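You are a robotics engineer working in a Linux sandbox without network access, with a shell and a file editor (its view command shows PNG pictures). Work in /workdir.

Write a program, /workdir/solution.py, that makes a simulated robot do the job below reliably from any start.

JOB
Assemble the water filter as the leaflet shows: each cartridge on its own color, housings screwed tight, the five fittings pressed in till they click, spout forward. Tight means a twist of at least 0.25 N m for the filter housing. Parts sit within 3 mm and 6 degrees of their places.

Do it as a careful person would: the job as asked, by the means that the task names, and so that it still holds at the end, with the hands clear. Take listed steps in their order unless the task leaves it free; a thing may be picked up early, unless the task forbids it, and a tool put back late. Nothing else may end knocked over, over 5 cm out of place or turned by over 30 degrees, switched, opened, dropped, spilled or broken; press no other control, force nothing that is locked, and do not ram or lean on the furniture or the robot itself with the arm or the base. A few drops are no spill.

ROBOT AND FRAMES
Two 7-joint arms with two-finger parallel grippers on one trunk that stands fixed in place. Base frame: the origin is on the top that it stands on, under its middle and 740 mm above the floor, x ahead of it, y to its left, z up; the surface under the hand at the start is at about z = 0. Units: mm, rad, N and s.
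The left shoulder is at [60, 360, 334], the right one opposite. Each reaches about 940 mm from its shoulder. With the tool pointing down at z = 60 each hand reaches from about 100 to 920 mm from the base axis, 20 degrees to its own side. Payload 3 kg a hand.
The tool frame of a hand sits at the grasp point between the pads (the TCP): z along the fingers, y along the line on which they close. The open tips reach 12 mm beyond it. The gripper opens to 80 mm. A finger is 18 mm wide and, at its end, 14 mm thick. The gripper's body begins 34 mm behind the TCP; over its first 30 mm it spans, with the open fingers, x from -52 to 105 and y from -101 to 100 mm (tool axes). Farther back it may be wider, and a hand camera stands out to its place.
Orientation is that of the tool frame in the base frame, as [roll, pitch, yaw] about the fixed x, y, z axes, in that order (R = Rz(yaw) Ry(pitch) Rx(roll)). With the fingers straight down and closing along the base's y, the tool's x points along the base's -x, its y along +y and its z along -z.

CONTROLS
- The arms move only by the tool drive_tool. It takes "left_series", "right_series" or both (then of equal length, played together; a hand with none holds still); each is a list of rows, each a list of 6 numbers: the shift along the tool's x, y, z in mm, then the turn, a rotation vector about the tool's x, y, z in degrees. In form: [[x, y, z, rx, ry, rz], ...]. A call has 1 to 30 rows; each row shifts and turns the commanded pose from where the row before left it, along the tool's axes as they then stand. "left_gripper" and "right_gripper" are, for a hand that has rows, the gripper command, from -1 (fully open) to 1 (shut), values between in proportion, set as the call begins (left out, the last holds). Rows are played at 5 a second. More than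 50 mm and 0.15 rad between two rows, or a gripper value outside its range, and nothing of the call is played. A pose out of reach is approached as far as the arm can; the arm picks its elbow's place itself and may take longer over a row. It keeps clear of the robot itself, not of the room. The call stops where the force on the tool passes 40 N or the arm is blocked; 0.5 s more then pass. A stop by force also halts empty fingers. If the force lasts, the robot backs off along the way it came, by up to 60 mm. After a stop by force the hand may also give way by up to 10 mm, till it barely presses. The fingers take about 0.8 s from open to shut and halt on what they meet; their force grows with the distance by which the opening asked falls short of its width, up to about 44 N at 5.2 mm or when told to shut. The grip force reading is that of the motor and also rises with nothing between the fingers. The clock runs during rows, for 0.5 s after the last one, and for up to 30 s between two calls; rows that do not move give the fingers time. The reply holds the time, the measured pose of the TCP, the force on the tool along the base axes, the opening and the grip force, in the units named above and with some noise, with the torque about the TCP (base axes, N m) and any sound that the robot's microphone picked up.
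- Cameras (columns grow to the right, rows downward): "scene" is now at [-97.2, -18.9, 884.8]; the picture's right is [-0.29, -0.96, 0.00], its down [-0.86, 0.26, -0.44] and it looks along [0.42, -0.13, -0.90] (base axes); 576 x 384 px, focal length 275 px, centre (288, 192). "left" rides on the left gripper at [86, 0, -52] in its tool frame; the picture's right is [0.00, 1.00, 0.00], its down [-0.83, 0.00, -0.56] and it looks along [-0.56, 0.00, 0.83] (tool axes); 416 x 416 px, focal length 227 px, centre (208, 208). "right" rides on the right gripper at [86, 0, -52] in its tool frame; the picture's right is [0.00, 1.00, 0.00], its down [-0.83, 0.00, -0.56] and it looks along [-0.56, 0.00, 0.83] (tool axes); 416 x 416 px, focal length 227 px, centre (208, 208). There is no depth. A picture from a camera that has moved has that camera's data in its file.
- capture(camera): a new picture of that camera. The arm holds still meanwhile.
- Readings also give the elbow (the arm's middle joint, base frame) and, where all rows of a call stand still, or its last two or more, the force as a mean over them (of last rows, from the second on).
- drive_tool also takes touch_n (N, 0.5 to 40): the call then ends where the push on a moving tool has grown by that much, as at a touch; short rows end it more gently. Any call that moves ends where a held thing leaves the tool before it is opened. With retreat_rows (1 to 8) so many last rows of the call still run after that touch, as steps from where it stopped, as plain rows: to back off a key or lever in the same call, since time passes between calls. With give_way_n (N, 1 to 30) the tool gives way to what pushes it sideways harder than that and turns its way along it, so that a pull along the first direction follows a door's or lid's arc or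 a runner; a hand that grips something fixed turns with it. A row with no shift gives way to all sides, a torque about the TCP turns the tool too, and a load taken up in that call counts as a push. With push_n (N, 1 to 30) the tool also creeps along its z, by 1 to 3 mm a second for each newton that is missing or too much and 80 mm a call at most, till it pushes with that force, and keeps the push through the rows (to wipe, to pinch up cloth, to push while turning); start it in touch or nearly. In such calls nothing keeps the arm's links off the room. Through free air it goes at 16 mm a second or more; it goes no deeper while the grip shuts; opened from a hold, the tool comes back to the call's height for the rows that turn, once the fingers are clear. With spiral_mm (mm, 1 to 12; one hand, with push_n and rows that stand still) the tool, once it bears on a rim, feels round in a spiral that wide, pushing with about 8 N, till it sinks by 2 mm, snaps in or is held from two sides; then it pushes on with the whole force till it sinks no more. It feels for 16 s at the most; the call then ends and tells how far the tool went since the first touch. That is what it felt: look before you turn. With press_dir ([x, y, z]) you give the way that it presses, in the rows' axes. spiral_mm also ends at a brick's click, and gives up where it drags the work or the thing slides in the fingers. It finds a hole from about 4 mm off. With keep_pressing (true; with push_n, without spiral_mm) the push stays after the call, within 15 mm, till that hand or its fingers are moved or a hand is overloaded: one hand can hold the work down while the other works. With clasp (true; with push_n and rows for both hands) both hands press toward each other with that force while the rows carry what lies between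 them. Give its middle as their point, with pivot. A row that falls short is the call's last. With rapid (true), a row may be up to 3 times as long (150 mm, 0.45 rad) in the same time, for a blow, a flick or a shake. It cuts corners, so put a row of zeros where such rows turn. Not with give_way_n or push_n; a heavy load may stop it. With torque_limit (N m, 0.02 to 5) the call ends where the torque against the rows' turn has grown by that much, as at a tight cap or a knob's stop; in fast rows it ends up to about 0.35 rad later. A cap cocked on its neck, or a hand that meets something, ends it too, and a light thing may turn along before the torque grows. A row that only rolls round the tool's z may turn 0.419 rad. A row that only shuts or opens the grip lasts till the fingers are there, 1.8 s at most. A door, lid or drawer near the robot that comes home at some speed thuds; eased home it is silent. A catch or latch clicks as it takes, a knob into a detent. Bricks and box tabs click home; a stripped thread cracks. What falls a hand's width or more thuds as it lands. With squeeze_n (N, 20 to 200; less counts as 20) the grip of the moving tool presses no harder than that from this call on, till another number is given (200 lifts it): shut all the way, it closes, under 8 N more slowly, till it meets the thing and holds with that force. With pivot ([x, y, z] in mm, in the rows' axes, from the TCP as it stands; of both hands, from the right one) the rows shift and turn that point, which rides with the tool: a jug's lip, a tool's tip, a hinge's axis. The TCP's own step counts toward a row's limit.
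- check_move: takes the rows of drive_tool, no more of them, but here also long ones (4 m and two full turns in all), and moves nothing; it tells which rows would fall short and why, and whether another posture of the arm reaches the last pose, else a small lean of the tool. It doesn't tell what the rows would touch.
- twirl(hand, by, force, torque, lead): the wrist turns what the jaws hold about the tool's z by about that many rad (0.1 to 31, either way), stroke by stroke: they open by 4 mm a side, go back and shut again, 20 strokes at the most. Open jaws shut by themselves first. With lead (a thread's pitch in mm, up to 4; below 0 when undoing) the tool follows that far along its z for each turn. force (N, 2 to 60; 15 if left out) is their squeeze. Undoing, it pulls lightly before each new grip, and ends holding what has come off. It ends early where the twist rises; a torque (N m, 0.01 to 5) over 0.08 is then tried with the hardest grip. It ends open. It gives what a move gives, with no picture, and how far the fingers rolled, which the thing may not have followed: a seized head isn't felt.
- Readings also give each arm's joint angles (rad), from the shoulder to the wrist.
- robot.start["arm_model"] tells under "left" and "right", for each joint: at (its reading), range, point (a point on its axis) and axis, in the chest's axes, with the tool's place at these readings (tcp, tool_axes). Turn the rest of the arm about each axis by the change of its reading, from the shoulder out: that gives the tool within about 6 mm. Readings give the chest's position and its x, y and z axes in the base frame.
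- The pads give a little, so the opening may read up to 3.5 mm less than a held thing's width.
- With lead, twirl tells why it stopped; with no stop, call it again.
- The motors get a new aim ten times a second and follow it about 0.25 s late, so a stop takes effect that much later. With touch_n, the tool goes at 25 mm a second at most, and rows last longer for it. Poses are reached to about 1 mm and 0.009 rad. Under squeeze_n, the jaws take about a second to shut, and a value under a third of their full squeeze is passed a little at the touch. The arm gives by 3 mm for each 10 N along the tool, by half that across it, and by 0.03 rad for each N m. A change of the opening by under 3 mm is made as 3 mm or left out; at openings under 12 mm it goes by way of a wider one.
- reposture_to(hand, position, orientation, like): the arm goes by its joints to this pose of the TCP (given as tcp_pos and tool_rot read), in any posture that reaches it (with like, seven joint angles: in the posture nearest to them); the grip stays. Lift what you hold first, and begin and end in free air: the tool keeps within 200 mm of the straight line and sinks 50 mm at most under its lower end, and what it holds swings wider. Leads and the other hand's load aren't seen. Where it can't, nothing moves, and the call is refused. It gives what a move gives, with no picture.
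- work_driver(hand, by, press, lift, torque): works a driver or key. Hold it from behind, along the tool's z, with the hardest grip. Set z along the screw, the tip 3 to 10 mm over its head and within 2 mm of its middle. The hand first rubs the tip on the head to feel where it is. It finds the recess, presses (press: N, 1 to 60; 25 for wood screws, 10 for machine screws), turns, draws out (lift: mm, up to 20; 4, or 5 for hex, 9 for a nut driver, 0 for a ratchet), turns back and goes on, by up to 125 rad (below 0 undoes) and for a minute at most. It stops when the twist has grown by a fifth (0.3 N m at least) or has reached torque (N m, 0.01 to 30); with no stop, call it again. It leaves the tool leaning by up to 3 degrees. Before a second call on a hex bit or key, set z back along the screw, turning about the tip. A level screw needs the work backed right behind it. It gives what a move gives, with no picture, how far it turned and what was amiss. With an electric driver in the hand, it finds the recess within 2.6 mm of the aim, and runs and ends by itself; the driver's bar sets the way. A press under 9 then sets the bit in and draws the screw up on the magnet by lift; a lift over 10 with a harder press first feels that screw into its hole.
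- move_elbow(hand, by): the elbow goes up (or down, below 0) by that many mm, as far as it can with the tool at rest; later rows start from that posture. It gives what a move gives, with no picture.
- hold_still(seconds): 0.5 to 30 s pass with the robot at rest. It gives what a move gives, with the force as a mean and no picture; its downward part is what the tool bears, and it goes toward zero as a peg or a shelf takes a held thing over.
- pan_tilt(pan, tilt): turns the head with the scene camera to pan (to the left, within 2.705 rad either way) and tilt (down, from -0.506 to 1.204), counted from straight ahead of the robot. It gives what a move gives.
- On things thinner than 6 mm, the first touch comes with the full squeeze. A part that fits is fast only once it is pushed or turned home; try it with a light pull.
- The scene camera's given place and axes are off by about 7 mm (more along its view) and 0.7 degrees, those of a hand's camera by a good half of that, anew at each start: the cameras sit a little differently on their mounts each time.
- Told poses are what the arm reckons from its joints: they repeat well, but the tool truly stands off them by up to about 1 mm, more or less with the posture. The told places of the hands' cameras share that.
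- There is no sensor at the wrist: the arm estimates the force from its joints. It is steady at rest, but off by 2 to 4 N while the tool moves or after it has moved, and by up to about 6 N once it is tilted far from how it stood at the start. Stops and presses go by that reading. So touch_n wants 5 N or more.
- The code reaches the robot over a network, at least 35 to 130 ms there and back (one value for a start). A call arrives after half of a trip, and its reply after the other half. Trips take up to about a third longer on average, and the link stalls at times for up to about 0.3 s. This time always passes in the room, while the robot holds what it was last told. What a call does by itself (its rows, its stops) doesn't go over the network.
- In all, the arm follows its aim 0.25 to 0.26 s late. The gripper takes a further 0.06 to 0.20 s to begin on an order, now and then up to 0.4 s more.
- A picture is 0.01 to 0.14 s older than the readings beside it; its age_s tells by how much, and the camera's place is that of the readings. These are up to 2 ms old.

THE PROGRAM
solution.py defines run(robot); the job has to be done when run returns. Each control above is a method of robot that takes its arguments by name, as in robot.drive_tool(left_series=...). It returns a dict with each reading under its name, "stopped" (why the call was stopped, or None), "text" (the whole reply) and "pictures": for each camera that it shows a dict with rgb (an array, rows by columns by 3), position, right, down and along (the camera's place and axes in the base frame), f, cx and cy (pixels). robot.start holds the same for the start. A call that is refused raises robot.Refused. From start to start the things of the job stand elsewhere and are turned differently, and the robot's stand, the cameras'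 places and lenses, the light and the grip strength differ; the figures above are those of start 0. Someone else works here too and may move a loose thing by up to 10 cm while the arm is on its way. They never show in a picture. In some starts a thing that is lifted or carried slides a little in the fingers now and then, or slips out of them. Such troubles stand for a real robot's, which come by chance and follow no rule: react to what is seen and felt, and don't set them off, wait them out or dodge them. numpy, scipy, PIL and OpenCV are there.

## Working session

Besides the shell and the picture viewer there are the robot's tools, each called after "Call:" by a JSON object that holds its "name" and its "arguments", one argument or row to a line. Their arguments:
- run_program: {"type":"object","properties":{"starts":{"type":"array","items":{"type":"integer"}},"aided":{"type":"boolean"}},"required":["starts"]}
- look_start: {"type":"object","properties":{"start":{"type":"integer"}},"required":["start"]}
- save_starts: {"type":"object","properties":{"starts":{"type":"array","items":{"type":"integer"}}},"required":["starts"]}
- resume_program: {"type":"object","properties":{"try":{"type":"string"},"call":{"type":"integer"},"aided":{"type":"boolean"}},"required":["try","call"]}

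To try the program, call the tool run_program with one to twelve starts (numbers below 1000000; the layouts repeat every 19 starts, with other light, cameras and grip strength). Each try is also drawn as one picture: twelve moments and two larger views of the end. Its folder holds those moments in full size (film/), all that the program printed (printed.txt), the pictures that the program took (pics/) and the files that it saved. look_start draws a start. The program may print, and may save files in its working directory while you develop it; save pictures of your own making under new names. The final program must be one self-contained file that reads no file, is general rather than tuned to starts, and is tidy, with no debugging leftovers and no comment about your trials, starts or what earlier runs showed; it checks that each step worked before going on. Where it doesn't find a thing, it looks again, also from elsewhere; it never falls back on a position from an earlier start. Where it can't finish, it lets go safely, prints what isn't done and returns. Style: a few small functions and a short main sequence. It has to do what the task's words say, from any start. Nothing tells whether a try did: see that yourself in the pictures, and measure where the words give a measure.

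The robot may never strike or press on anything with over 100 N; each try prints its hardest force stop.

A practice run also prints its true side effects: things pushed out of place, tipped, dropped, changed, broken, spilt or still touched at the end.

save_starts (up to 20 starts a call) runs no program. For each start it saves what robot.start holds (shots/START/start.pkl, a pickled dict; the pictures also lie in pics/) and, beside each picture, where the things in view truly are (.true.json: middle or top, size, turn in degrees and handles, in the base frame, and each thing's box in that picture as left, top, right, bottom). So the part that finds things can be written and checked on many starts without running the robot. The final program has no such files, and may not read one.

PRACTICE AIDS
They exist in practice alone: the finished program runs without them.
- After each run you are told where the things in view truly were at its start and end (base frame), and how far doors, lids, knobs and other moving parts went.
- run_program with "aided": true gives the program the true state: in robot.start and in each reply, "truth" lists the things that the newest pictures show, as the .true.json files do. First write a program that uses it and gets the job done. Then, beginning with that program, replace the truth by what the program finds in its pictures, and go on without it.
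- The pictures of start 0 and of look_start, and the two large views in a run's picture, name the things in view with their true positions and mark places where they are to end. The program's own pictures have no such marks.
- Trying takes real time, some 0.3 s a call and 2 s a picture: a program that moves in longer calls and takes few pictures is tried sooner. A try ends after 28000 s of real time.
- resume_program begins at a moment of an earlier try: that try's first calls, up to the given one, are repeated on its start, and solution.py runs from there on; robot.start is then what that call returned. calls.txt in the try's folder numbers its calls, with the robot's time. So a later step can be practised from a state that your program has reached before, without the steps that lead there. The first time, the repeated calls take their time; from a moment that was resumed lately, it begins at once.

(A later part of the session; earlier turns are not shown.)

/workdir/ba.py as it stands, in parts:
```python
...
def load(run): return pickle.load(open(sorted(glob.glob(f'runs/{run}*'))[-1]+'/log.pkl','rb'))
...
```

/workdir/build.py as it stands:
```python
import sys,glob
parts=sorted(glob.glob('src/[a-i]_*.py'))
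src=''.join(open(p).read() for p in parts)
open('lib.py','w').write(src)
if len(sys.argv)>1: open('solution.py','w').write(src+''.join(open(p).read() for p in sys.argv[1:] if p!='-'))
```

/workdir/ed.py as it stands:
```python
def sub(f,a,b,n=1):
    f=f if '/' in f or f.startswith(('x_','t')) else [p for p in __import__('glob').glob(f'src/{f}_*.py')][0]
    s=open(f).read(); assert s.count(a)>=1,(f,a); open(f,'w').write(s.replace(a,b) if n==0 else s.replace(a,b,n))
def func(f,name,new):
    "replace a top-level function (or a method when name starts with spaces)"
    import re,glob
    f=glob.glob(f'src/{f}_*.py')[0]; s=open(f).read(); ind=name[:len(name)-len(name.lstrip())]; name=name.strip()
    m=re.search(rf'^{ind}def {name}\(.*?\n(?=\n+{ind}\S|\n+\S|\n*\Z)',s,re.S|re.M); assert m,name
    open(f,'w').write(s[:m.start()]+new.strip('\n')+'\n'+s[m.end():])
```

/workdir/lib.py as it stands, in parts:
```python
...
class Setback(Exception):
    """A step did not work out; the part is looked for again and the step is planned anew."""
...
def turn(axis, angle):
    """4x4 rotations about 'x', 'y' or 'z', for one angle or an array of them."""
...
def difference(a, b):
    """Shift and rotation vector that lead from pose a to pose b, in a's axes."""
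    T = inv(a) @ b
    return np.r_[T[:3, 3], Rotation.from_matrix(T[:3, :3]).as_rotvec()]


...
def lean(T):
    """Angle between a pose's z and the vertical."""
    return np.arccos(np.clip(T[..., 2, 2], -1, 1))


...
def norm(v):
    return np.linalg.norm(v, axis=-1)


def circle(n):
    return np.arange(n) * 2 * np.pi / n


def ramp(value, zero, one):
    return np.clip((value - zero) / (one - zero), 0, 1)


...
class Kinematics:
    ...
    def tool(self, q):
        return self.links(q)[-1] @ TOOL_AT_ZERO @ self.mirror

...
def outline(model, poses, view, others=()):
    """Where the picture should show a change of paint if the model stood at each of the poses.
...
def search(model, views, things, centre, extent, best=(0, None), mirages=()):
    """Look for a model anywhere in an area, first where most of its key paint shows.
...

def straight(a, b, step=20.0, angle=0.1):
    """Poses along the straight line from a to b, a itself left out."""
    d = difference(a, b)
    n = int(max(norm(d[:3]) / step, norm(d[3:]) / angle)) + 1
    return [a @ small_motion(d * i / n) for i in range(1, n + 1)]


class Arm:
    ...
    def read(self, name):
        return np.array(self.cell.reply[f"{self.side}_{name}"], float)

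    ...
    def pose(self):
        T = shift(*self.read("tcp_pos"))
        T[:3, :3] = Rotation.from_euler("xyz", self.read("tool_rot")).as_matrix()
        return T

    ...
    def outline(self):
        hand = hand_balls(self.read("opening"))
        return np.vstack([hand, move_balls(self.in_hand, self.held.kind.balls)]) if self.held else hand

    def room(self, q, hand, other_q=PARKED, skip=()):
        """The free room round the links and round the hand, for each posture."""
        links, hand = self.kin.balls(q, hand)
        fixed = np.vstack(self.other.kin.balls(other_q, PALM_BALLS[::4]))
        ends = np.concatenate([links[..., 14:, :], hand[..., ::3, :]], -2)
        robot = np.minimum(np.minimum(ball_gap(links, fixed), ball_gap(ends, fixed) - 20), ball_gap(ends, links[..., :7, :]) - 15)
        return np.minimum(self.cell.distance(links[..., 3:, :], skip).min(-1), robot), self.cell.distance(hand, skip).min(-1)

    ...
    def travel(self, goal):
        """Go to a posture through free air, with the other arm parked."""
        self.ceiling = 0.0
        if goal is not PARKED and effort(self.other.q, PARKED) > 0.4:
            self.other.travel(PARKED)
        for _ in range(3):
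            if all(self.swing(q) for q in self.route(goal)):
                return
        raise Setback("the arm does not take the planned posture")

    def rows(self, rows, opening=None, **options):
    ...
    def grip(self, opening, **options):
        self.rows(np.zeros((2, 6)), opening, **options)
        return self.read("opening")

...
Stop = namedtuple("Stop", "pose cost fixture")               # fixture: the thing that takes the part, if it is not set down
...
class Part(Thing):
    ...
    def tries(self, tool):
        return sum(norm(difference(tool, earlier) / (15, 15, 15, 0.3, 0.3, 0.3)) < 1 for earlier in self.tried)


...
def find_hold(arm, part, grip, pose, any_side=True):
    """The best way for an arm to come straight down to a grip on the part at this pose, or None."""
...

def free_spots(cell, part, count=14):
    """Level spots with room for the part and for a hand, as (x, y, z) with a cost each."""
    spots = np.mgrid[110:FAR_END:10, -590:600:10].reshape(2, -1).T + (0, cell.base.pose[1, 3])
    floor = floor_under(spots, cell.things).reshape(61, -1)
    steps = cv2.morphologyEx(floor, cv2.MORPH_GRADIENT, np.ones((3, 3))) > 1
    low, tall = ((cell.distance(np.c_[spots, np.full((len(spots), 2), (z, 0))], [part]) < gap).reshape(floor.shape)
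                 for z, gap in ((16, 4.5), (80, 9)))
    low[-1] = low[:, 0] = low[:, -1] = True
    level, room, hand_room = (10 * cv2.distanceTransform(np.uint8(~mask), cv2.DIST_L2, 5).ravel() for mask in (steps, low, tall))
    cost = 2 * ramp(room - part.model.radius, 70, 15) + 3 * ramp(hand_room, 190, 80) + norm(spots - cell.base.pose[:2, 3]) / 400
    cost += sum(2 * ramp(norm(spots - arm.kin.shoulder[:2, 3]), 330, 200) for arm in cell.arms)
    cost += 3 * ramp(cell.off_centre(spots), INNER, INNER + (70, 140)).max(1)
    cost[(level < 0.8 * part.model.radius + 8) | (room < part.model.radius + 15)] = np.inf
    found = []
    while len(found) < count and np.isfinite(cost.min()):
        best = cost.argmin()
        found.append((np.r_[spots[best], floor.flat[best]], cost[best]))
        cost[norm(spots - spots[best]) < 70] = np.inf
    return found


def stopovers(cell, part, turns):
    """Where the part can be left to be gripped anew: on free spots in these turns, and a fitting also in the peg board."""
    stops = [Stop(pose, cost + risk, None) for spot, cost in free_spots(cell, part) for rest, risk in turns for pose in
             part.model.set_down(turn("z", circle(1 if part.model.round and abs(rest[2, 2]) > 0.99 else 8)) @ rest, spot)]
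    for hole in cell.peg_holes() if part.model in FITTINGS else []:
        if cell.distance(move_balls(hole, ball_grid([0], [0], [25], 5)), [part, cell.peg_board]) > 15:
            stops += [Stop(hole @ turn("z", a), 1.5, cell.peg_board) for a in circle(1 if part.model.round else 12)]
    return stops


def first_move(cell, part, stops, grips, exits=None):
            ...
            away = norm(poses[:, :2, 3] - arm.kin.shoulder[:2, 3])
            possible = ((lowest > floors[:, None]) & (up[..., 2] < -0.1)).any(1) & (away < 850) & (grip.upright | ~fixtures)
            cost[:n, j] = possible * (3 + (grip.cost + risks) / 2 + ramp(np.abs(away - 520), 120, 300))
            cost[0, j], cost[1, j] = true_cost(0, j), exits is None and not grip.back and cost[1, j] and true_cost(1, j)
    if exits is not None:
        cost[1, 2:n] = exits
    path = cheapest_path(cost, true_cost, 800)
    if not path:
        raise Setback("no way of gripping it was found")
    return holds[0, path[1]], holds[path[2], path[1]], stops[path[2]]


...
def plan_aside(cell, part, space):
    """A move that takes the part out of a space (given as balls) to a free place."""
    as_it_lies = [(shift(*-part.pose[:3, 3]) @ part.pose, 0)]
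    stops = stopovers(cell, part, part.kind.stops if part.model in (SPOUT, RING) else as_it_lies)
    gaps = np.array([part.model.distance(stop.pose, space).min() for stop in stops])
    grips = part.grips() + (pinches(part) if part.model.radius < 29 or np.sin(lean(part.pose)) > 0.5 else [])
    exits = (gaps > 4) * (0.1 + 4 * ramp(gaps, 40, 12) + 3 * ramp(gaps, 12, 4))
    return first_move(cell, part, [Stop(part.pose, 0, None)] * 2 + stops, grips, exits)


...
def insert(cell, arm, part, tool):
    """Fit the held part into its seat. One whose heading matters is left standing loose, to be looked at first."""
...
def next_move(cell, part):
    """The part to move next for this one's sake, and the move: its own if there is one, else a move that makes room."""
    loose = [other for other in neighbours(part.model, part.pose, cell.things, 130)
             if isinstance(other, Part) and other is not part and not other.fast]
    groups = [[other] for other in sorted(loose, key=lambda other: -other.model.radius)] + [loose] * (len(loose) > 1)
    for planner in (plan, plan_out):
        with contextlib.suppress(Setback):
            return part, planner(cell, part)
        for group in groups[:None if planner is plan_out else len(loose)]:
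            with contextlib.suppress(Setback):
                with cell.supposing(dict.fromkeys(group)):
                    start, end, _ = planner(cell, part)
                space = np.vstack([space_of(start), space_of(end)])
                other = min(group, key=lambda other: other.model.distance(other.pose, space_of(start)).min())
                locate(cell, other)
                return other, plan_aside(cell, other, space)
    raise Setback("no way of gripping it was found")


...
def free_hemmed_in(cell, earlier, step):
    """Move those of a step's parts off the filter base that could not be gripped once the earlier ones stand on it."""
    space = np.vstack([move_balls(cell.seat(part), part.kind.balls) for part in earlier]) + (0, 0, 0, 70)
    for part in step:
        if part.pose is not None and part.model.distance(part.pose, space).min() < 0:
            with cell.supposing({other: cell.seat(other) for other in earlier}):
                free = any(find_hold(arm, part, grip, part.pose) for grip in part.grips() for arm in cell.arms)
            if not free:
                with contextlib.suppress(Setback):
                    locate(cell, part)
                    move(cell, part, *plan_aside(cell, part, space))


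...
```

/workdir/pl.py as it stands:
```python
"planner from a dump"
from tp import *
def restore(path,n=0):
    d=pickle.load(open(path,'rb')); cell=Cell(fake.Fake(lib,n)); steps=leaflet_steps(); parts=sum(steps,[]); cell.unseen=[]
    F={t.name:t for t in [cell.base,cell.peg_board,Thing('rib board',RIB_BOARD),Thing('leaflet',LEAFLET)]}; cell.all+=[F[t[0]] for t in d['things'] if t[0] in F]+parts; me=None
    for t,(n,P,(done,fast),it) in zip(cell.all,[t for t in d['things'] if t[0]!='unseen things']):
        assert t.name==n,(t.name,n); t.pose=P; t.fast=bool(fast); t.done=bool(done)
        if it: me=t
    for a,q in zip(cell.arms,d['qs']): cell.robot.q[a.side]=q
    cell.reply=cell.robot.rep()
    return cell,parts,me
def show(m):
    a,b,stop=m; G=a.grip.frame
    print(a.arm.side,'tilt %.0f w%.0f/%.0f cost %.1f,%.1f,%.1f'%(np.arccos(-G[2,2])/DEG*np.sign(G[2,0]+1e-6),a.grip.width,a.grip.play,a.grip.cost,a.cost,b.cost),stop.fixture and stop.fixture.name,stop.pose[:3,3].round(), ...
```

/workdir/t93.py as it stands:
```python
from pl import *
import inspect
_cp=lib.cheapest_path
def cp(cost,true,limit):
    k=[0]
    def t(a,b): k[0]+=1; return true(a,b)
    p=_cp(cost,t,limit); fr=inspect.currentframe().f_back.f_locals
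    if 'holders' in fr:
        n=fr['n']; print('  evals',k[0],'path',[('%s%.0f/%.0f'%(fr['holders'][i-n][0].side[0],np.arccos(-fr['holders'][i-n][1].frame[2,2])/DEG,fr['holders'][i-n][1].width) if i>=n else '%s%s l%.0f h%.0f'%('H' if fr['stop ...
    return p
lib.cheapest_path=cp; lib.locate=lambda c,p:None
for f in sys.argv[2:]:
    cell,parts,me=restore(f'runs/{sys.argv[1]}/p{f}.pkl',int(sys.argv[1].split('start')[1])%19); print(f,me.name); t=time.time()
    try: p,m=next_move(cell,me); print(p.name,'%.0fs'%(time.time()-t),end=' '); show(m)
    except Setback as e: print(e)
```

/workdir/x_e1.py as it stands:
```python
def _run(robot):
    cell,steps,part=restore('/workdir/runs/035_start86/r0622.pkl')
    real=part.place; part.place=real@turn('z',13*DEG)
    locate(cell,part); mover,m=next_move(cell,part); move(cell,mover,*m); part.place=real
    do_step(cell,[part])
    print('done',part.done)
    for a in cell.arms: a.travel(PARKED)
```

```bash
cd /workdir && cat > /tmp/e.py <<'EOF'
import sys; sys.path.insert(0,'/workdir')
from ed import *
sub('e','''        """Go to a posture through free air, with the other arm parked."""
''','''        """Go to a posture through free air, with the other arm parked. If need be, another posture at its tool pose will do."""
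''')
sub('e','''        raise Setback("the arm does not take the planned posture")
''','''        if not alike(self.pose, self.kin.tool(goal)) or self.room(self.q, self.outline())[0] < 15:
            raise Setback("the arm does not take the planned posture")
''')
sub('e','''def straight(a, b,''','''def alike(a, b):
    """Whether two tool poses are much the same."""
    return norm(difference(a, b) / (15, 15, 15, 0.3, 0.3, 0.3)) < 1


def straight(a, b,''')
sub('f','''sum(norm(difference(tool, earlier) / (15, 15, 15, 0.3, 0.3, 0.3)) < 1 for earlier in self.tried)''','''sum(alike(tool, earlier) for earlier in self.tried)''')
func('f','    grips','''
    def grips(self, sides=2):
        """Its kind's grips. The round ones close level on it as it lies; while it stands, they come from so many sides."""
        lying = np.sin(lean(self.pose)) > 0.3
        turns = turn("z", np.arctan2(self.pose[2, 1], self.pose[2, 0]) + circle(2) if lying else np.pi / 2 + circle(sides))
        return self.kind.grips + [grip._replace(frame=T @ grip.frame) for grip in self.kind.round_grips for T in turns]
''')
sub('f','grips = part.grips() + (pinches','grips = part.grips(8) + (pinches')
sub('f','''def free_spots(cell, part, count=14):''','''def has_holds(cell, part, count):
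    """Whether there are so many ways of gripping a part where it is."""
    holds = filter(None, (find_hold(arm, part, grip, part.pose) for grip in part.grips() for arm in cell.arms))
    return len(list(itertools.islice(holds, count))) == count


def free_spots(cell, part, count=14):''')
sub('f','''            stops += [Stop(hole @ turn("z", a), 1.5, cell.peg_board) for a in circle(1 if part.model.round else 12)]
''','''            cost = 1.5 + sum(3 * ramp(norm(hole[:2, 3] - arm.kin.shoulder[:2, 3]), 200, 130) for arm in cell.arms)
            stops += [Stop(hole @ turn("z", a), cost, cell.peg_board) for a in circle(1 if part.model.round else 12)]
''')
sub('i','''    for planner in (plan, plan_out):
''','''    for planner in (plan,) if has_holds(cell, part, 4) else (plan, plan_out):
''')
sub('i','''    raise Setback("no way of gripping it was found")
''','''    part.tried = []                             # with nothing else left, what failed before may be tried again
    raise Setback("no way of gripping it was found")
''')
sub('i','''                free = any(find_hold(arm, part, grip, part.pose) for grip in part.grips() for arm in cell.arms)
''','''                free = has_holds(cell, part, 1)
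''')
EOF
python3 /tmp/e.py && python3 build.py && python3 unused.py && awk 'length>130' lib.py; cat > t152.py <<'EOF'
from pl import *
lib.locate=lambda c,p:None
cell,parts,me=restore('runs/040_start152/p1360.pkl',0); me.tried=pickle.load(open('runs/040_start152/p1360.pkl','rb'))['tried']; print(len(me.tried))
t=time.time()
try: p,m=next_move(cell,me); print(p.name,time.time()-t); show(m)
except Setback as e: print(e,time.time()-t)
for f in ('0684','0754'):
    cell,parts,me=restore(f'runs/040_start152/p{f}.pkl',0); t=time.time(); p,m=next_move(cell,me); print(me.name,p.name,time.time()-t); show(m)
EOF
OMP_NUM_THREADS=1 python3 t152.py; OMP_NUM_THREADS=1 python3 t93.py 040_start93 0703 0736 | cut -c1-200
```

```text
unused def run
[]
undefined set()
3
filter spout 1.1662940979003906
right tilt 75 w9/10 cost 9.7,0.4,0.0 peg board [ 269. -538.   14.] lean 0 hd -30
inlet elbow filter spout 2.2633302211761475
right tilt 60 w9/10 cost 1.1,0.0,0.0 peg board [ 190. -540.   14.] lean 0 hd -60
inlet elbow filter spout 2.13718318939209
right tilt 75 w9/10 cost 1.3,2.4,1.2 peg board [ 270. -539.   14.] lean 0 hd 60
0703 inlet elbow
  evals 818 path [] 
  evals 818 path [] 
no way of gripping it was found
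0736 inlet elbow
  evals 816 path [] 
no way of gripping it was found
```

```bash
cd /workdir && f() { sed -n "$2" runs/040_start$1/out.txt | grep -v "lowered\| survey " | cut -c1-185; echo ----; }; f 143 '40,70p'; f 97 '205,228p'; f 98 '117,140p;166,185p'; grep "refit filter base" runs/040_start98/out.txt | awk '{print $1,$(NF-13),$(NF-12),$(NF-11),$NF}' | tr '\n' ';'
```

```text
 #171 refit seal ring 0.80>0.89 by [-0.7  0.3  0. ] 0.0deg; at [213. 474.  20.] lean 0 err [-0.4 -0.1 -0.5] tilt 0
  #174 t331 drive l [232.6 491.8  30.2] F [-2.  1.  2.] op 12.2 stopped in row 9: touch
  #183 t346 repos l [424.8  81.  150.1] F [2. 1. 2.] op 0.0 heard: thud stopped: the held thing left the tool
  #183 SETBACK it slipped out of the fingers
seal ring: it slipped out of the fingers
 #207 see seal ring 0.76 at [407. 120.   2.] lean 0 err [-1.9  0.5 -0.5] tilt 0 
 #212 see seal ring 0.80 at [408. 120.   2.] lean 0 err [-1.4  0.3 -0.5] tilt 0 
#212 t393 MOVE seal ring: left tilt 0 w5/7 cost 0.0,0.4,2.6 rise 80,56 -> filter base [335.  64.  57.] lean 0
 #221 refit seal ring 0.42>0.84 by [3.3 0.3 0. ] 0.0deg; at [411. 121.   2.] lean 0 err [ 1.9  0.6 -0.5] tilt 0
  #224 t420 drive l [406.8  93.9  12.1] F [-1.  1.  3.] op 12.1 stopped in row 8: touch
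  #225 SETBACK the fingers did not close on it
seal ring: the fingers did not close on it
----
 #934 see inlet elbow 0.61 at [453. 501.  20.] lean 93 hd -137 err [-0.7  0.2  0.5] tilt 90 yaw 135 
#934 t1808 MOVE inlet elbow: left tilt 60 w34/10 cost 0.5,1.7,0.0 rise 44,44 -> peg board [325. -90.  14.] lean 0
 #940 refit inlet elbow 0.50>0.55 by [0.3 0.4 0. ] 0.0deg; at [454. 502.  19.] lean 90 hd -137 err [-0.4  0.6 -0. ] tilt 90 yaw 135
 #956 refit peg board 0.35>0.31 by [ 0.4 -0.5  0. ] 0.1deg; at [ 360. -167.   13.] lean 0 hd 0 err [ 0.2 -1.8 -0.2] tilt 0 yaw 0
  #959 t1849 drive l [332.8 -82.5  56.6] F [0. 2. 2.] op 33.2 stopped in row 6: touch
  #960 t1854 drive8 l [333.  -80.4  56.3] F [2. 2. 2.] op 33.2 the left went: [-0.1, 2.2, -0.3] stopped in row 8: sank/held
  #960 SETBACK it did not go in
  #974 t1875 drive l [460.3 493.5  26.3] F [ 2. -0.  1.] op 33.2 stopped in row 8: touch
inlet elbow: it did not go in
 #1006 see inlet elbow 0.11 at [452. 529.  19.] lean 90 hd 49 err [ 25.2 -12.7  -0. ] tilt 90 yaw 175 
 #1011 see inlet elbow 0.66 at [427. 542.  19.] lean 90 hd -96 err [-0.  -0.4 -0. ] tilt 90 yaw 175 (170, 170)
 #1018 see inlet elbow 0.61 at [427. 542.  19.] lean 91 hd -96 err [ 0.1 -0.2  0.1] tilt 90 yaw 175 
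#1018 t1950 MOVE inlet elbow: left tilt 60 w34/10 cost 0.5,1.1,0.0 rise 44,44 -> peg board [324. -89.  14.] lean 0
 #1023 refit inlet elbow 0.49>0.66 by [-0.5  1.   0. ] 0.0deg; at [427. 543.  19.] lean 90 hd -96 err [-0.4  0.8 -0. ] tilt 90 yaw 175
 #1038 refit peg board 0.32>0.36 by [-0.   0.9  0. ] 0.0deg; at [ 359. -164.   13.] lean 0 hd -0 err [-0.1 -0.8 -0.2] tilt 0 yaw 0
  #1041 t1992 drive l [335.7 -84.6  46. ] F [3. 2. 1.] op 33.2 stopped in row 14: touch
 #1054 see inlet elbow 0.57 at [329. -81.  34.] lean 0 hd 62 err [-0.  -0.4 -0.7] tilt 0 yaw -28 
----
 #500 refit filter base 0.32>0.46 by [1.6 1.  0. ] 0.4deg; at [301. 151.  32.] lean 0 hd 2 err [-0.7  0.2 -0.5] tilt 0 yaw 2
 #500 see filter housing 0.77 at [334.  66.  96.] lean 0 err [ 0.4 -0.3 -0.3] tilt 0 
 #507 see inlet elbow 0.66 at [181. -72.  15.] lean 88 hd -13 err [-0.1  0.   0.6] tilt 90 yaw 261 
#507 t1022 MOVE inlet elbow: left tilt 117 w19/6 cost 10.4,0.4,0.1 rise 44,44 -> None [434. 521.  18.] lean 88
 #510 refit inlet elbow 0.67>0.73 by [ 0.5 -0.4  0. ] 0.0deg; at [181. -72.  15.] lean 88 hd -13 err [ 0.3 -0.3  0.6] tilt 90 yaw 261
  #514 SETBACK the fingers did not close on it
inlet elbow: the fingers did not close on it
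 #548 see inlet elbow 0.47 at [170. -68.  17.] lean 89 hd -22 err [-0.4 -0.1  0. ] tilt 90 yaw 253 
 #559 see pressure gauge 0.50 at [172. -17.  17.] lean 0 err [ 0.4  0.1 -0.8] tilt 0 
#559 t1110 MOVE pressure gauge: right tilt 32 w38/10 cost 0.3,0.8,0.0 rise 56,44 -> filter base [256. 201.  41.] lean 0
 #570 refit pressure gauge 0.25>0.49 by [-0.6 -1.2  0. ] 0.0deg; at [172. -18.  17.] lean 0 err [-0.2 -1.1 -0.8] tilt 0
  #576 t1145 drive r [171.5 -18.3  85.3] F [-2. -1. -0.] op 0.0 stopped in row 3: the held thing left the tool
  #576 SETBACK it slipped out of the fingers
pressure gauge: it slipped out of the fingers
  #726 t1394 drive l [445.6 495.5  45. ] F [ 0. -1.  0.] op 15.0 stopped in row 7: touch
 #736 see inlet elbow 0.38 at [463. 512.  27.] lean 91 hd 5 err [-5.4 -3.2  8.4] tilt 90 yaw -65 
#736 t1412 MOVE inlet elbow: left tilt 60 w18/10 cost 2.5,2.2,0.0 rise 56,44 -> peg board [319. -80.  14.] lean 0
 #742 refit inlet elbow 0.24>0.26 by [-1.5  1.5  0. ] 0.0deg; at [461. 513.  27.] lean 91 hd 5 err [-6.9 -1.7  8.4] tilt 90 yaw -65
  #744 t1425 drive l [466.2 502.1  42.4] F [ 2.  0. -0.] op 28.0 stopped in row 2: touch
  #744 SETBACK the hand did not get down to it
inlet elbow: the hand did not get down to it
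 #778 see pressure gauge 0.50 at [171. -18.  17.] lean 0 err [-0.8 -1.1 -0.7] tilt 0 
#778 t1476 MOVE pressure gauge: right tilt 32 w38/10 cost 0.3,0.0,0.0 rise 44,44 -> filter base [255. 201.  41.] lean 0
 #782 refit pressure gauge 0.36>0.57 by [1.1 0.5 0. ] 0.0deg; at [172. -18.  17.] lean 0 err [ 0.3 -0.6 -0.7] tilt 0
 #795 refit filter base 0.41>0.56 by [-0.7 -0.4  0. ] 0.1deg; at [300. 150.  32.] lean 0 hd 2 err [-1.9 -1.5 -0.5] tilt 0 yaw 2
  #798 t1511 drive r [255.1 200.9  74.9] F [-0. -2. -1.] op 36.7 stopped in row 13: touch
  #799 t1513 drive22 r [255.5 201.3  73.9] F [ 1. -8. 21.] op 36.7 heard: snap
----
#75 150. 32.] lean 0;#86 150. 32.] lean 0;#121 151. 32.] lean 0;#135 32.] lean 0 0;#160 150. 32.] lean 0;#169 151. 32.] lean 0;#188 150. 32.] lean 0;#204 150. 32.] lean 0;#224 149. 32.] lean 0;#235 150. 32.] lean 0;#259 150. 32.] lean 0;#271 151. 32.] lean 0;#356 150. 32.] lean 0;#368 150. 32.] lean 2;#424 32.] lean 0 2;#437 150. 32.] lean 2;#488 151. 32.] lean 2;#500 151. 32.] lean 2;#627 32.] lean 0 2;#648 150. 32.] lean 2;#677 150. 32.] lean 2;#692 150. 32.] lean 2;#795 150. 32.] lean 2;#811 150. 32.] lean 2;#887 150. 32.] lean 2;#900 150. 32.] lean 2;#920 150. 32.] lean 2;#949 32.] lean 0 2;#962 32.] lean 0 2;#986 150. 32.] lean 2;
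```

```bash
cd /workdir && python3 - <<'EOF'
import re,glob
for d in sorted(glob.glob('runs/035_*')+glob.glob('runs/040_*')):
    L=open(d+'/out.txt').read().split('\n'); out=d[5:]
    for name in ('filter spout','inlet elbow'):
        s=[]; by=bh=0
        for l in L:
            m=re.search(r'refit filter base .* hd (-?\d+) .*yaw (-?\d+)',l)
            if m: bh,by=int(m[1]),int(m[2])
            m=re.search(rf'see {name} (\S+) at \[ *(\d+).*?(\d+)\.\] lean (\d+) hd (-?\d+) .*yaw (-?\d+)',l)
            if m and int(m[3])>(95 if 'spout' in name else 57): s.append('%d/%d'%(int(m[5])-bh-90*('elbow' in name),int(m[6])-by))
        out+='  %s %-22s'%(name[-5:],' '.join(s[:5]))
    print(out)
EOF
```

```text
035_start81  spout 1/2 -1/-1               elbow 1/0                   
035_start82  spout                         elbow                       
035_start83  spout 4/4 3/2                 elbow -1/-1                 
035_start84  spout -1/0 -3/-3              elbow -1/0                  
035_start85  spout 3/2 3/3                 elbow 2/1                   
035_start86  spout                         elbow 9/12 10/12 11/12 11/12 12/12
035_start87  spout -1/-3 -1/-1             elbow -1/0                  
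035_start88  spout 1/1 -1/-1               elbow 0/0                   
035_start89  spout 15/15 1/-2 0/-2         elbow 0/1                   
035_start95  spout 2/2 -3/2                elbow -2/-2 1/0             
035_start96  spout 3/1 -1/0                elbow 0/1                   
035_start99  spout 1/2 2/3                 elbow 1/0                   
040_start140  spout 2/3 1/0                 elbow -1/-1 -1/-1           
040_start143  spout 0/-1 -2/-3              elbow 3/2 1/2               
040_start146  spout 5/4 1/1 0/1             elbow 1/2 1/2               
040_start152  spout                         elbow 0/0 0/-1              
040_start158  spout 3/3 3/3                 elbow 0/1 0/1               
040_start90  spout -2/0 0/0                elbow 3/3 3/3               
040_start91  spout 10/10 4/2 -1/0          elbow 0/1 1/1               
040_start92  spout 0/-2 -1/1               elbow -5/0 6/7 -2/-1 -2/-1  
040_start93  spout 14/15 0/1 -1/0          elbow 0/-1 0/-1             
040_start94  spout -2/-3 -3/-3             elbow -2/1 0/1              
040_start97  spout 3/2 0/-1                elbow 0/-1 -1/-1            
040_start98  spout 2/3 1/0                 elbow 0/0 0/0               
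```

```bash
cd /workdir; cat src/a_geom.py src/b_models.py
```

```text
"""Assembles the water filter in the leaflet's order: seal rings, cartridges, housings, fittings, spout.

Every thing has a model made of boxes and cylinders. The models are fitted to the hand cameras'
pictures, and the same models tell which grasps and arm paths are free. Units: mm, rad, N.
"""
import contextlib
import itertools
from collections import namedtuple

import cv2
import numpy as np
from scipy.sparse.csgraph import dijkstra
from scipy.spatial.transform import Rotation

DEG = np.pi / 180
RNG = np.random.default_rng(0)


class Setback(Exception):
    """A step did not work out; the part is looked for again and the step is planned anew."""


class Refusal(Setback):
    """The robot refused a call, and nothing moved."""


# ---------------------------------------------------------------- geometry

def turn(axis, angle):
    """4x4 rotations about 'x', 'y' or 'z', for one angle or an array of them."""
    i, j = {"x": (1, 2), "y": (2, 0), "z": (0, 1)}[axis]
    T = np.zeros(np.shape(angle) + (4, 4)) + np.eye(4)
    T[..., i, i] = T[..., j, j] = np.cos(angle)
    T[..., j, i] = np.sin(angle)
    T[..., i, j] = -np.sin(angle)
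    return T


def shift(x=0.0, y=0.0, z=0.0):
    """4x4 translations, for numbers or arrays."""
    xyz = np.stack(np.broadcast_arrays(x, y, z), -1)
    T = np.zeros(xyz.shape[:-1] + (4, 4)) + np.eye(4)
    T[..., :3, 3] = xyz
    return T


def small_motion(step):
    """The 4x4 matrix of a shift (step[:3]) and a rotation vector (step[3:])."""
    T = shift(*step[:3])
    T[:3, :3] = Rotation.from_rotvec(step[3:]).as_matrix()
    return T


def difference(a, b):
    """Shift and rotation vector that lead from pose a to pose b, in a's axes."""
    T = inv(a) @ b
    return np.r_[T[:3, 3], Rotation.from_matrix(T[:3, :3]).as_rotvec()]


def apply(T, points):
    return points @ np.swapaxes(T[..., :3, :3], -1, -2) + T[..., None, :3, 3]


def lean(T):
    """Angle between a pose's z and the vertical."""
    return np.arccos(np.clip(T[..., 2, 2], -1, 1))


def heading(T):
    return np.arctan2(T[1, 0], T[0, 0])


def norm(v):
    return np.linalg.norm(v, axis=-1)


def circle(n):
    return np.arange(n) * 2 * np.pi / n


def ramp(value, zero, one):
    return np.clip((value - zero) / (one - zero), 0, 1)


inv = np.linalg.inv
Piece = namedtuple("Piece", "frame half round bore paint")


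def box(x, y, z, paint=None, frame=np.eye(4)):
    """A box over the three ranges."""
    span = np.array([x, y, z], float)
    return Piece(frame @ shift(*span.mean(1)), np.ptp(span, axis=1) / 2, False, 0, paint)


def rod(diameter, z, paint=None, frame=np.eye(4), bore=0):
    """A cylinder or a tube along z."""
    r = diameter / 2
    return box((-r, r), (-r, r), z, paint, frame)._replace(round=True, bore=bore / 2)


def corners(piece):
    """Points whose convex hull is the piece."""
    flat = np.c_[np.cos(circle(32)), np.sin(circle(32))] if piece.round else [(1, 1), (1, -1), (-1, -1), (-1, 1)]
    unit = np.vstack([np.c_[flat, np.full(len(flat), z)] for z in (-1, 1)])
    return apply(piece.frame, unit * piece.half)


def depth_outside(piece, points):
    """Signed distance of points (in the model's frame) from the piece."""
    p = np.abs((points - piece.frame[:3, 3]) @ piece.frame[:3, :3])
    d = p - piece.half
    if piece.round:
        r = norm(p[..., :2])
        d = np.stack([np.maximum(r - piece.half[0], piece.bore - r) if piece.bore else r - piece.half[0], d[..., 2]], -1)
    return norm(np.maximum(d, 0)) + np.minimum(d.max(-1), 0)


def ray_hit(piece, origins, rays):
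    """How far along each ray the piece begins; inf where the ray misses it."""
    o, d = (origins - piece.frame[:3, 3]) @ piece.frame[:3, :3], rays @ piece.frame[:3, :3] + 1e-9
    middle, half = -o / d, piece.half / np.abs(d)
    if not piece.round:
        near, far = (middle - half).max(-1), (middle + half).min(-1)
    else:
        speed = d[..., 0] ** 2 + d[..., 1] ** 2
        closest = -(o[..., 0] * d[..., 0] + o[..., 1] * d[..., 1]) / speed
        miss = (o[..., 0] ** 2 + o[..., 1] ** 2) / speed - closest ** 2
        outer, inner = (np.sqrt(np.maximum(r ** 2 / speed - miss, 0)) for r in (piece.half[0], piece.bore))
        near = np.maximum(closest - outer, middle[..., 2] - half[..., 2])
        far = np.minimum(closest + outer, middle[..., 2] + half[..., 2])
        near = np.where(np.abs(near - closest) < inner, closest + inner, near)
    return np.where((near < far) & (near > 0), near, np.inf)


def edges(piece, spacing):
    """Points on a piece's sharp edges, and the edges' directions there."""
    points = []
    if piece.round:
        for r in {piece.half[0], piece.bore} - {0}:
            points += [((r * np.cos(a), r * np.sin(a), z), (-np.sin(a), np.cos(a), 0))
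                       for a in circle(int(max(6 * r / spacing, min(2 * r, 18)))) for z in (-piece.half[2], piece.half[2])]
    else:
        for i in range(3):
            points += [(np.roll((t, u, v), i) * piece.half, np.eye(3)[i])
                       for t in spread(2 * piece.half[i] / spacing) for u in (-1, 1) for v in (-1, 1)]
    points = np.array(points) @ piece.frame[:3, :3].T
    points[:, 0] += piece.frame[:3, 3]
    return points


def spread(count):
    """About that many numbers, evenly spread between -1 and 1."""
    count = int(count + 0.7)
    return (2 * np.arange(count) + 1) / max(count, 1) - 1


class Model:
    """The shape of a thing: painted pieces for the cameras, and the hull that the hands keep off.

    key is the paint to look for first, leans are the angles from upright at which the thing can rest,
    headings the ways in which it may be turned when it stands, and askew further turns to look for.
    """

    def __init__(self, pieces, hull=None, key=None, leans=(0,), headings=(0,), askew=()):
        self.pieces, self.hull, self.key = pieces, hull or pieces, key
        self.points = np.vstack([corners(p) for p in self.hull])
        self.low, self.high = self.points.min(0), self.points.max(0)
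        self.middle = (self.low + self.high) / 2
        self.radius = norm(self.points - self.middle).max()
        self.spacing = self.radius / 9
        self.edges = np.vstack([edges(p, self.spacing) for p in pieces])
        self.round = len(headings) == 1
        self.leans = np.array(leans) * DEG
        self.rests = np.array([turn("z", a) @ turn("x", b) for b in self.leans
                               for a in (circle(30) if np.sin(b) > 0.1 else headings)]
                              + [turn("z", a) @ tilted for tilted in askew for a in circle(20)])

    def set_down(self, turns, spots):
        """Poses with these turns that have the middle over the spots and the lowest point at their height."""
        points = apply(turns, self.points - self.middle)
        return shift(spots[..., 0], spots[..., 1], spots[..., 2] - points[..., 2].min(-1)) @ turns @ shift(*-self.middle)

    def distance(self, pose, balls, limit=40.0):
        """How far balls (..., 4: centre and radius) are from the thing at this pose, up to limit."""
        result = np.full(balls.shape[:-1], limit)
        local = (balls[..., :3] - pose[:3, 3]) @ pose[:3, :3]
        near = np.maximum(self.low - local, local - self.high).max(-1) < balls[..., 3] + limit
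        if near.any():
            local, radii = local[near], balls[..., 3][near]
            result[near] = np.minimum(limit, np.min([depth_outside(p, local) for p in self.hull], 0) - radii)
        return result


def move_balls(T, balls):
    centres = apply(T, balls[:, :3])
    return np.concatenate([centres, np.broadcast_to(balls[:, 3:], centres.shape[:-1] + (1,))], -1)


def ball_grid(xs, ys, zs, radius):
    return np.array([(x, y, z, radius) for x in xs for y in ys for z in zs], float)


def cheapest_path(cost, true_cost, patience):
    """The cheapest path from node 0 to node 1, or None.

    cost holds a guess for each edge (0: no edge); true_cost is asked only for edges on promising paths.
    """
    known = np.zeros(cost.shape, bool)
    for _ in range(patience):
        lengths, previous = dijkstra(cost, directed=False, indices=1, return_predecessors=True)
        if np.isinf(lengths[0]):
            break
        path = [0]
        while path[-1] != 1:
            path.append(previous[path[-1]])
        for a, b in zip(path, path[1:]):
            if not known[a, b]:
                guess, known[a, b], known[b, a] = max(cost[a, b], cost[b, a]), True, True
                cost[a, b] = cost[b, a] = true_cost(a, b)
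                if not 0 < cost[a, b] <= guess:
                    break
        else:
            return path
    return None


# ---------------------------------------------------------------- the things
# A part's z is up when it is assembled, and its origin is the middle of its lower end.

FAR_END = 720       # of the part of the table that the arms can work on
BASE_TOP, PORT_TOP, NECK_TOP, PEG_TOP, STEM = 39.2, 52.2, 53.8, 63.0, 11.3
NECKS = {"white": (30, 86), "black": (30, 0), "green": (30, -86)}
PORTS = {"blue": (-44, 108), "brass": (-44, 52), "red": (-44, -4), "black": (-44, -56), "white": (-44, -108)}
SQUARE = np.arange(-45, 46, 7.5) * DEG


def base_model():
    skin = (BASE_TOP, BASE_TOP + 0.2)
    hull = [box((-67.5, 67.5), (-129.5, 129.5), (0, BASE_TOP), "gray")]
    hull += [rod(46.8, (BASE_TOP, NECK_TOP), paint, shift(*at), bore=42) for paint, at in NECKS.items()]
    hull += [rod(12, (BASE_TOP, PEG_TOP), paint, shift(*at)) for paint, at in NECKS.items()]
    hull += [rod(20, (BASE_TOP, PORT_TOP), paint, shift(*at), bore=11) for paint, at in PORTS.items()]
    floors = [rod(size, skin, paint, shift(*at)) for size, places in ((42, NECKS), (11, PORTS)) for paint, at in places.items()]
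    labels = [box((-42.2, -35.4), (-16, 16), skin, paint, shift(*at)) for paint, at in NECKS.items()]
    return Model(hull + floors + labels, hull, "green", headings=SQUARE)


def spout_model():
    arch = [rod(8.6, (-5.5, 5.5), "chrome", shift(-26, 0, 90.5) @ turn("y", -a) @ shift(26))
            for a in np.arange(11.25, 180, 22.5) * DEG]
    pipe = [rod(9.6, (0, STEM), "white"), rod(19.4, (STEM, 38.5), "white"), rod(8.6, (38.5, 90.5), "chrome"),
            rod(8.6, (77, 90.5), "chrome", shift(-52))]
    return Model(pipe + arch, key="white", leans=(0, 90, 270), headings=circle(30))


def cartridge_model(paint):
    return Model([rod(37.3, (0.3, 77.7), paint, bore=13), rod(13, (3, 75), "black")], [rod(37.5, (0, 78))], paint, (0, 90))


SLAB = box((-165, 165), (-140, 140), (0, 10), "gray")
BASE = base_model()
RIB_BOARD = Model([SLAB] + [box((-141.5, -68.5), (y - 7, y + 7), (10, 18), "wood") for y in (-90, 0, 90)],
                  key="gray", headings=SQUARE)
BAR_TOP, PEG_HOLES = 25.5, [(-35.2, -84), (-35.2, 76), (-115, -84), (-115, -4), (-115, 76)]
BARS = [box((x - 14, x + 14), (-110, 111), (10, BAR_TOP), "wood") for x in (-35.2, -115)]
PEG_BOARD = Model([SLAB] + BARS + [rod(10.6, (BAR_TOP, BAR_TOP + 0.2), "black", shift(*at)) for at in PEG_HOLES], [SLAB] + BARS,
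                  "gray", headings=SQUARE)
LEAFLET_FACE = box((0, 2), (-210.5, 210.5), (0, 297), "paper", shift(-96, 0, 6) @ turn("y", 30 * DEG))
LEAFLET = Model([LEAFLET_FACE], [LEAFLET_FACE, box((-97, 97), (-212, 212), (0, 10)), box((20, 97), (-212, 212), (0, 200))],
                "paper", headings=SQUARE)
RING = Model([rod(58.8, (0.8, 4.2), "red", bore=48.8)], [rod(58.8, (0, 5), bore=48.8)], "red",
             askew=turn("x", np.radians((25, 55, 85))))
HOUSING = Model([rod(56.5, (0.3, 14), "blue", bore=50.4), rod(55.3, (14, 82), "glass", bore=50.4), rod(56.5, (82, 87), "blue"),
                 rod(35, (87, 104.6), "blue")], [rod(57, (0, 88)), rod(35.5, (88, 105))], "blue", (0, 90, 180))
SIDEWAYS = shift(z=30.5) @ turn("y", np.pi / 2)
ELBOW = Model([rod(10, (0, STEM), "white"), rod(18, (STEM, 37.5), "blue"), rod(12.5, (37.5, 39.8), "blue"),
               rod(16.2, (0, 22.4), "blue", SIDEWAYS), rod(12.6, (22.4, 25.2), "white", SIDEWAYS)],
              key="blue", leans=(0, 90, 180, 270), headings=circle(30),
              askew=[turn("x", np.pi / 2) @ turn("z", roll * DEG) for roll in (45, 90, 135)])
GAUGE = Model([rod(9.5, (0, STEM), "brass"), rod(14.2, (STEM, 19.8), "brass"), rod(37.7, (19.8, 34.2), "brass"),
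               rod(34.7, (34.2, 34.5), "white")], key="brass", leans=(0, 55, 90, 180))
STOPPER = Model([rod(9.6, (0, STEM), "red"), rod(18, (STEM, 26.8), "red"), rod(21.7, (26.8, 31.7), "red")],
                key="red", leans=(0, 82, 180))
KNOB = Model([rod(9.5, (0, STEM), "gloss"), rod(17.5, (STEM, 15.6), "gloss"), rod(29.2, (15.6, 31.2), "gloss")], key="black",
             leans=(0, 90, 180))
SPOUT = spout_model()
FITTINGS = (ELBOW, GAUGE, STOPPER, KNOB, SPOUT)
CARTRIDGES = {paint: cartridge_model(paint) for paint in NECKS}
UNSEEN = Model([box((150, 760), (-700, 700), (0, 140)), box((480, 760), (-450, 450), (0, 262))])
POLE = Model([rod(120, (0, 110)), box((0, 88), (-60, 60), (0, 110)), rod(56, (0, 1000)), box((-180, 60), (-90, 90), (800, 1000))])
PEDESTAL = Model([rod(170, (0, 270)), box((-160, 0), (-95, 95), (0, 130))])     # with the margin that the robot keeps
```

```bash
cd /workdir && sed -n 225,370p src/d_vision.py
```

```text
        if thing.model in (BASE, RIB_BOARD, PEG_BOARD):
            local = apply(inv(thing.pose), above)
            heights += [60 - ray_hit(p, local, -thing.pose[2, :3]) for p in thing.model.hull if not p.round]
    return np.max(heights, 0)


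def neighbours(model, pose, things, within=60):
    middle = apply(pose, model.middle[None])[0]
    return [t for t in things if t.model.distance(t.pose, np.r_[middle, model.radius][None], within + 1)[0] < within]


def overlap(model, pose, things):
    """How deep the model would reach into the table or into other things."""
    points = move_balls(pose, np.c_[model.edges[:, 0], np.zeros(len(model.edges))])
    return -min([points[:, 2].min()] + [t.model.distance(t.pose, points, 1).min() for t in things])


def colour_votes(model, points, views, things):
    """How many edges in the model's key paint the pictures show round each point, besides those of known things."""
    total, seen = np.zeros((2, len(points)))
    for view in views:
        camera, key = view.camera, view.maps[PAINTS.index(model.key)] * view.edges * view.clear
        for thing in things:
            key[view.cover(thing.model.pieces, thing.pose, 3, ["gray"] * (thing.model is not BASE or model.key != "white"))] = 0
        size = int(1.3 * model.radius * view.f / np.clip(norm(points - camera[:3, 3]).min() + 30, 100, 600)) | 1
        key = cv2.blur(key, (size, size)) - (model.radius < 100) * cv2.blur(key, (2 * size + 1,) * 2)
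        pixel = view.index(view.project(apply(inv(camera), points)))
        total += np.sqrt(key[pixel].clip(0)) * view.clear[pixel]
        seen += view.clear[pixel]
    return total / (seen + 0.5)


def settle(model, pose, things):
    """The pose raised or lowered until the model just touches what is under it."""
    points = apply(pose, model.points)
    floor = np.min([floor_under(points[:, :2] + aside, things) for aside in ((2, 2), (2, -2), (-2, 2), (-2, -2))], 0)
    return shift(z=(floor - points[:, 2]).max()) @ pose


def at_rest(model, pose, things):
    """The nearest pose in which the model can lie on a level floor."""
    up, middle = pose[2, :3], apply(pose, model.middle[None])
    ups = np.array([(0, np.sin(a), np.cos(a)) for a in model.leans])
    if model.round:
        ups = ups @ turn("z", np.arctan2(-up[0], up[1]))[:3, :3].T
    level = np.eye(4)
    level[:3, :3] = Rotation.align_vectors([(0, 0, 1)], [pose[:3, :3] @ ups[(ups @ up).argmax()]])[0].as_matrix() @ pose[:3, :3]
    return model.set_down(level, np.r_[middle[0, :2], floor_under(middle[:, :2], things)])


def polish(model, pose, views, things, reach):
    """Fit the model from a rough pose on. Returns how well it matches, and the pose.

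    The model is taken to lie level unless it matches better askew, and there is something to lean on.
    """
    views, near = showing(views, apply(pose, model.middle[None])[0]), neighbours(model, pose, things)
    if model.radius > 100:
        pose = fit(model, pose, views, (reach, reach / 2, reach / 4, 2), FLAT, others=near)
        middle = np.c_[apply(pose, model.middle[None]), 0]
        crowded = any(t.model.radius > 100 and t.model.distance(t.pose, middle)[0] < 30 for t in near)
        return match(model, pose[None], views, others=near)[0, 0] * (not crowded), pose
    free = fit(model, pose, views, (reach, reach / 2, 1.5, 1), FREE, others=near)
    level = fit(model, at_rest(model, free, near), views, (3, 2, 1), FLAT, others=near)
    for _ in range(2):
        free = fit(model, settle(model, free, near), views, (1.5,), FREE * (1, 1, 0, 1, 1, 1), others=near)
    uneven = np.ptp(floor_under(apply(free, model.points)[:, :2], near)) > 3
    propped = uneven or overlap(model, shift(z=6) @ at_rest(model, free, near), near) > -3

    def rated(pose, doubt):
        sunk = max(overlap(model, pose, near) - 2, 0)
        return match(model, pose[None], views, others=near)[0, 0] - doubt - 0.03 * sunk, pose

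    return higher(rated(level, 0), rated(free, 0.03 if propped else 0.15))


def higher(*results):
    return max(results, key=lambda result: result[0])


def spots_round(model, centre, extent):
    step = max(model.radius / 11, 2.5)
    return np.mgrid[-extent[0]:extent[0]:step, -extent[1]:extent[1]:step].reshape(2, -1).T + centre[:2], step


def search_near(model, views, things, centre, best=(0, None)):
    """Try all the ways in which the model can lie about a spot. Returns the best match and its pose."""
    reach = 0.7 * model.radius + 8
    spots, step = spots_round(model, centre, (reach, reach))
    spots = spots[norm(spots - centre[:2]) < reach]
    spots = np.c_[spots, floor_under(spots, things) * (model.radius < 100)]
    origin = np.median(spots, 0)
    poses = model.set_down(model.rests, origin)
    scores = match(model, poses, showing(views, origin + (0, 0, 10)), spots - origin, 0.7 * step)
    tried = []
    for i, j in zip(*np.unravel_index(np.argsort(-scores, None)[:400], scores.shape)):
        if len(tried) == 4 or scores[i, j] < max(0.6 * best[0], 0.72 * scores.max(), 0.15):
            break
        pose = shift(*spots[i] - origin) @ poses[j]
        points = apply(pose, model.points[::4] * ((0, 0, 1) if model.round else 1))
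        if all(norm(points - other).max() > 0.35 * model.radius for other in tried) and overlap(model, pose, things) < 14:
            tried.append(points)
            best = higher(best, polish(model, pose, views, things, 2 * step))
    return best


def search_at(model, views, things, places):
    """Try the model upright at each of a few places, in any heading."""
    poses = np.array([place @ turn("z", a) for place in places for a in circle(1 if model.round else 36)])
    rough = poses[match(model, poses, views, margin=2.5)[0].argmax()]
    near, sway = neighbours(model, rough, things), 0.02 * (model is SPOUT)
    poses = [fit(model, rough @ turn("z", a * DEG), views, (4, 2, 1), (3, 3, 1.5, sway, sway, 0.3), shift(*rough[:3, 3]), near)
             for a in ([0] if model.round else (0, -5, 5, -11, 11))]
    return higher(*((match(model, pose[None], views, others=near)[0, 0], pose) for pose in poses))


def search(model, views, things, centre, extent, best=(0, None), mirages=()):
    """Look for a model anywhere in an area, first where most of its key paint shows.

    mirages are spots where it has seemed to be before; they count for less.
    """
    spots = spots_round(model, centre, extent)[0]
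    spots = spots[spots[:, 0] < FAR_END]
    height = min(np.ptp(apply(rest, model.points)[:, 2]) for rest in model.rests) / 2 + 7
    points = np.c_[spots, np.full(len(spots), height)]
    votes = colour_votes(model, points, views, things)
    points, votes = points[votes > 0.02], votes[votes > 0.02]
    for thing in (t for t in things if t.model.radius < 100):
        votes[thing.model.distance(thing.pose, np.c_[points, 0 * votes], 1) < 0] = 0
    doubts = sum((norm(points[:, :2] - spot) < 1.5 * model.radius + 10 for spot in mirages), 0 * votes)
    for count in range(16):
        if not votes.any() or best[0] > 0.6 - 0.015 * count:
            break
        peak = (votes / (1 + doubts)).argmax()
        votes[norm(points - points[peak]) < 0.7 * model.radius + 8] = 0
        trust = max(0.8 ** doubts[peak], 0.5)
        score, pose = search_near(model, views, things, points[peak], (best[0] / trust, best[1]))
        best = score * trust, pose
    return best
```

```bash
cd /workdir && python3 build.py - && python3 unused.py && wc -l solution.py && grep -n -i "truth\|debug\|open(\|pickle\|todo\|trial" solution.py; cp solution.py solution_v041.py; python3 -c "import ast;ast.parse(open('solution.py').read())"; ls runs | tail -2
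```

```text
unused def run
[]
undefined set()
1849 solution.py
040_start97
040_start98
```

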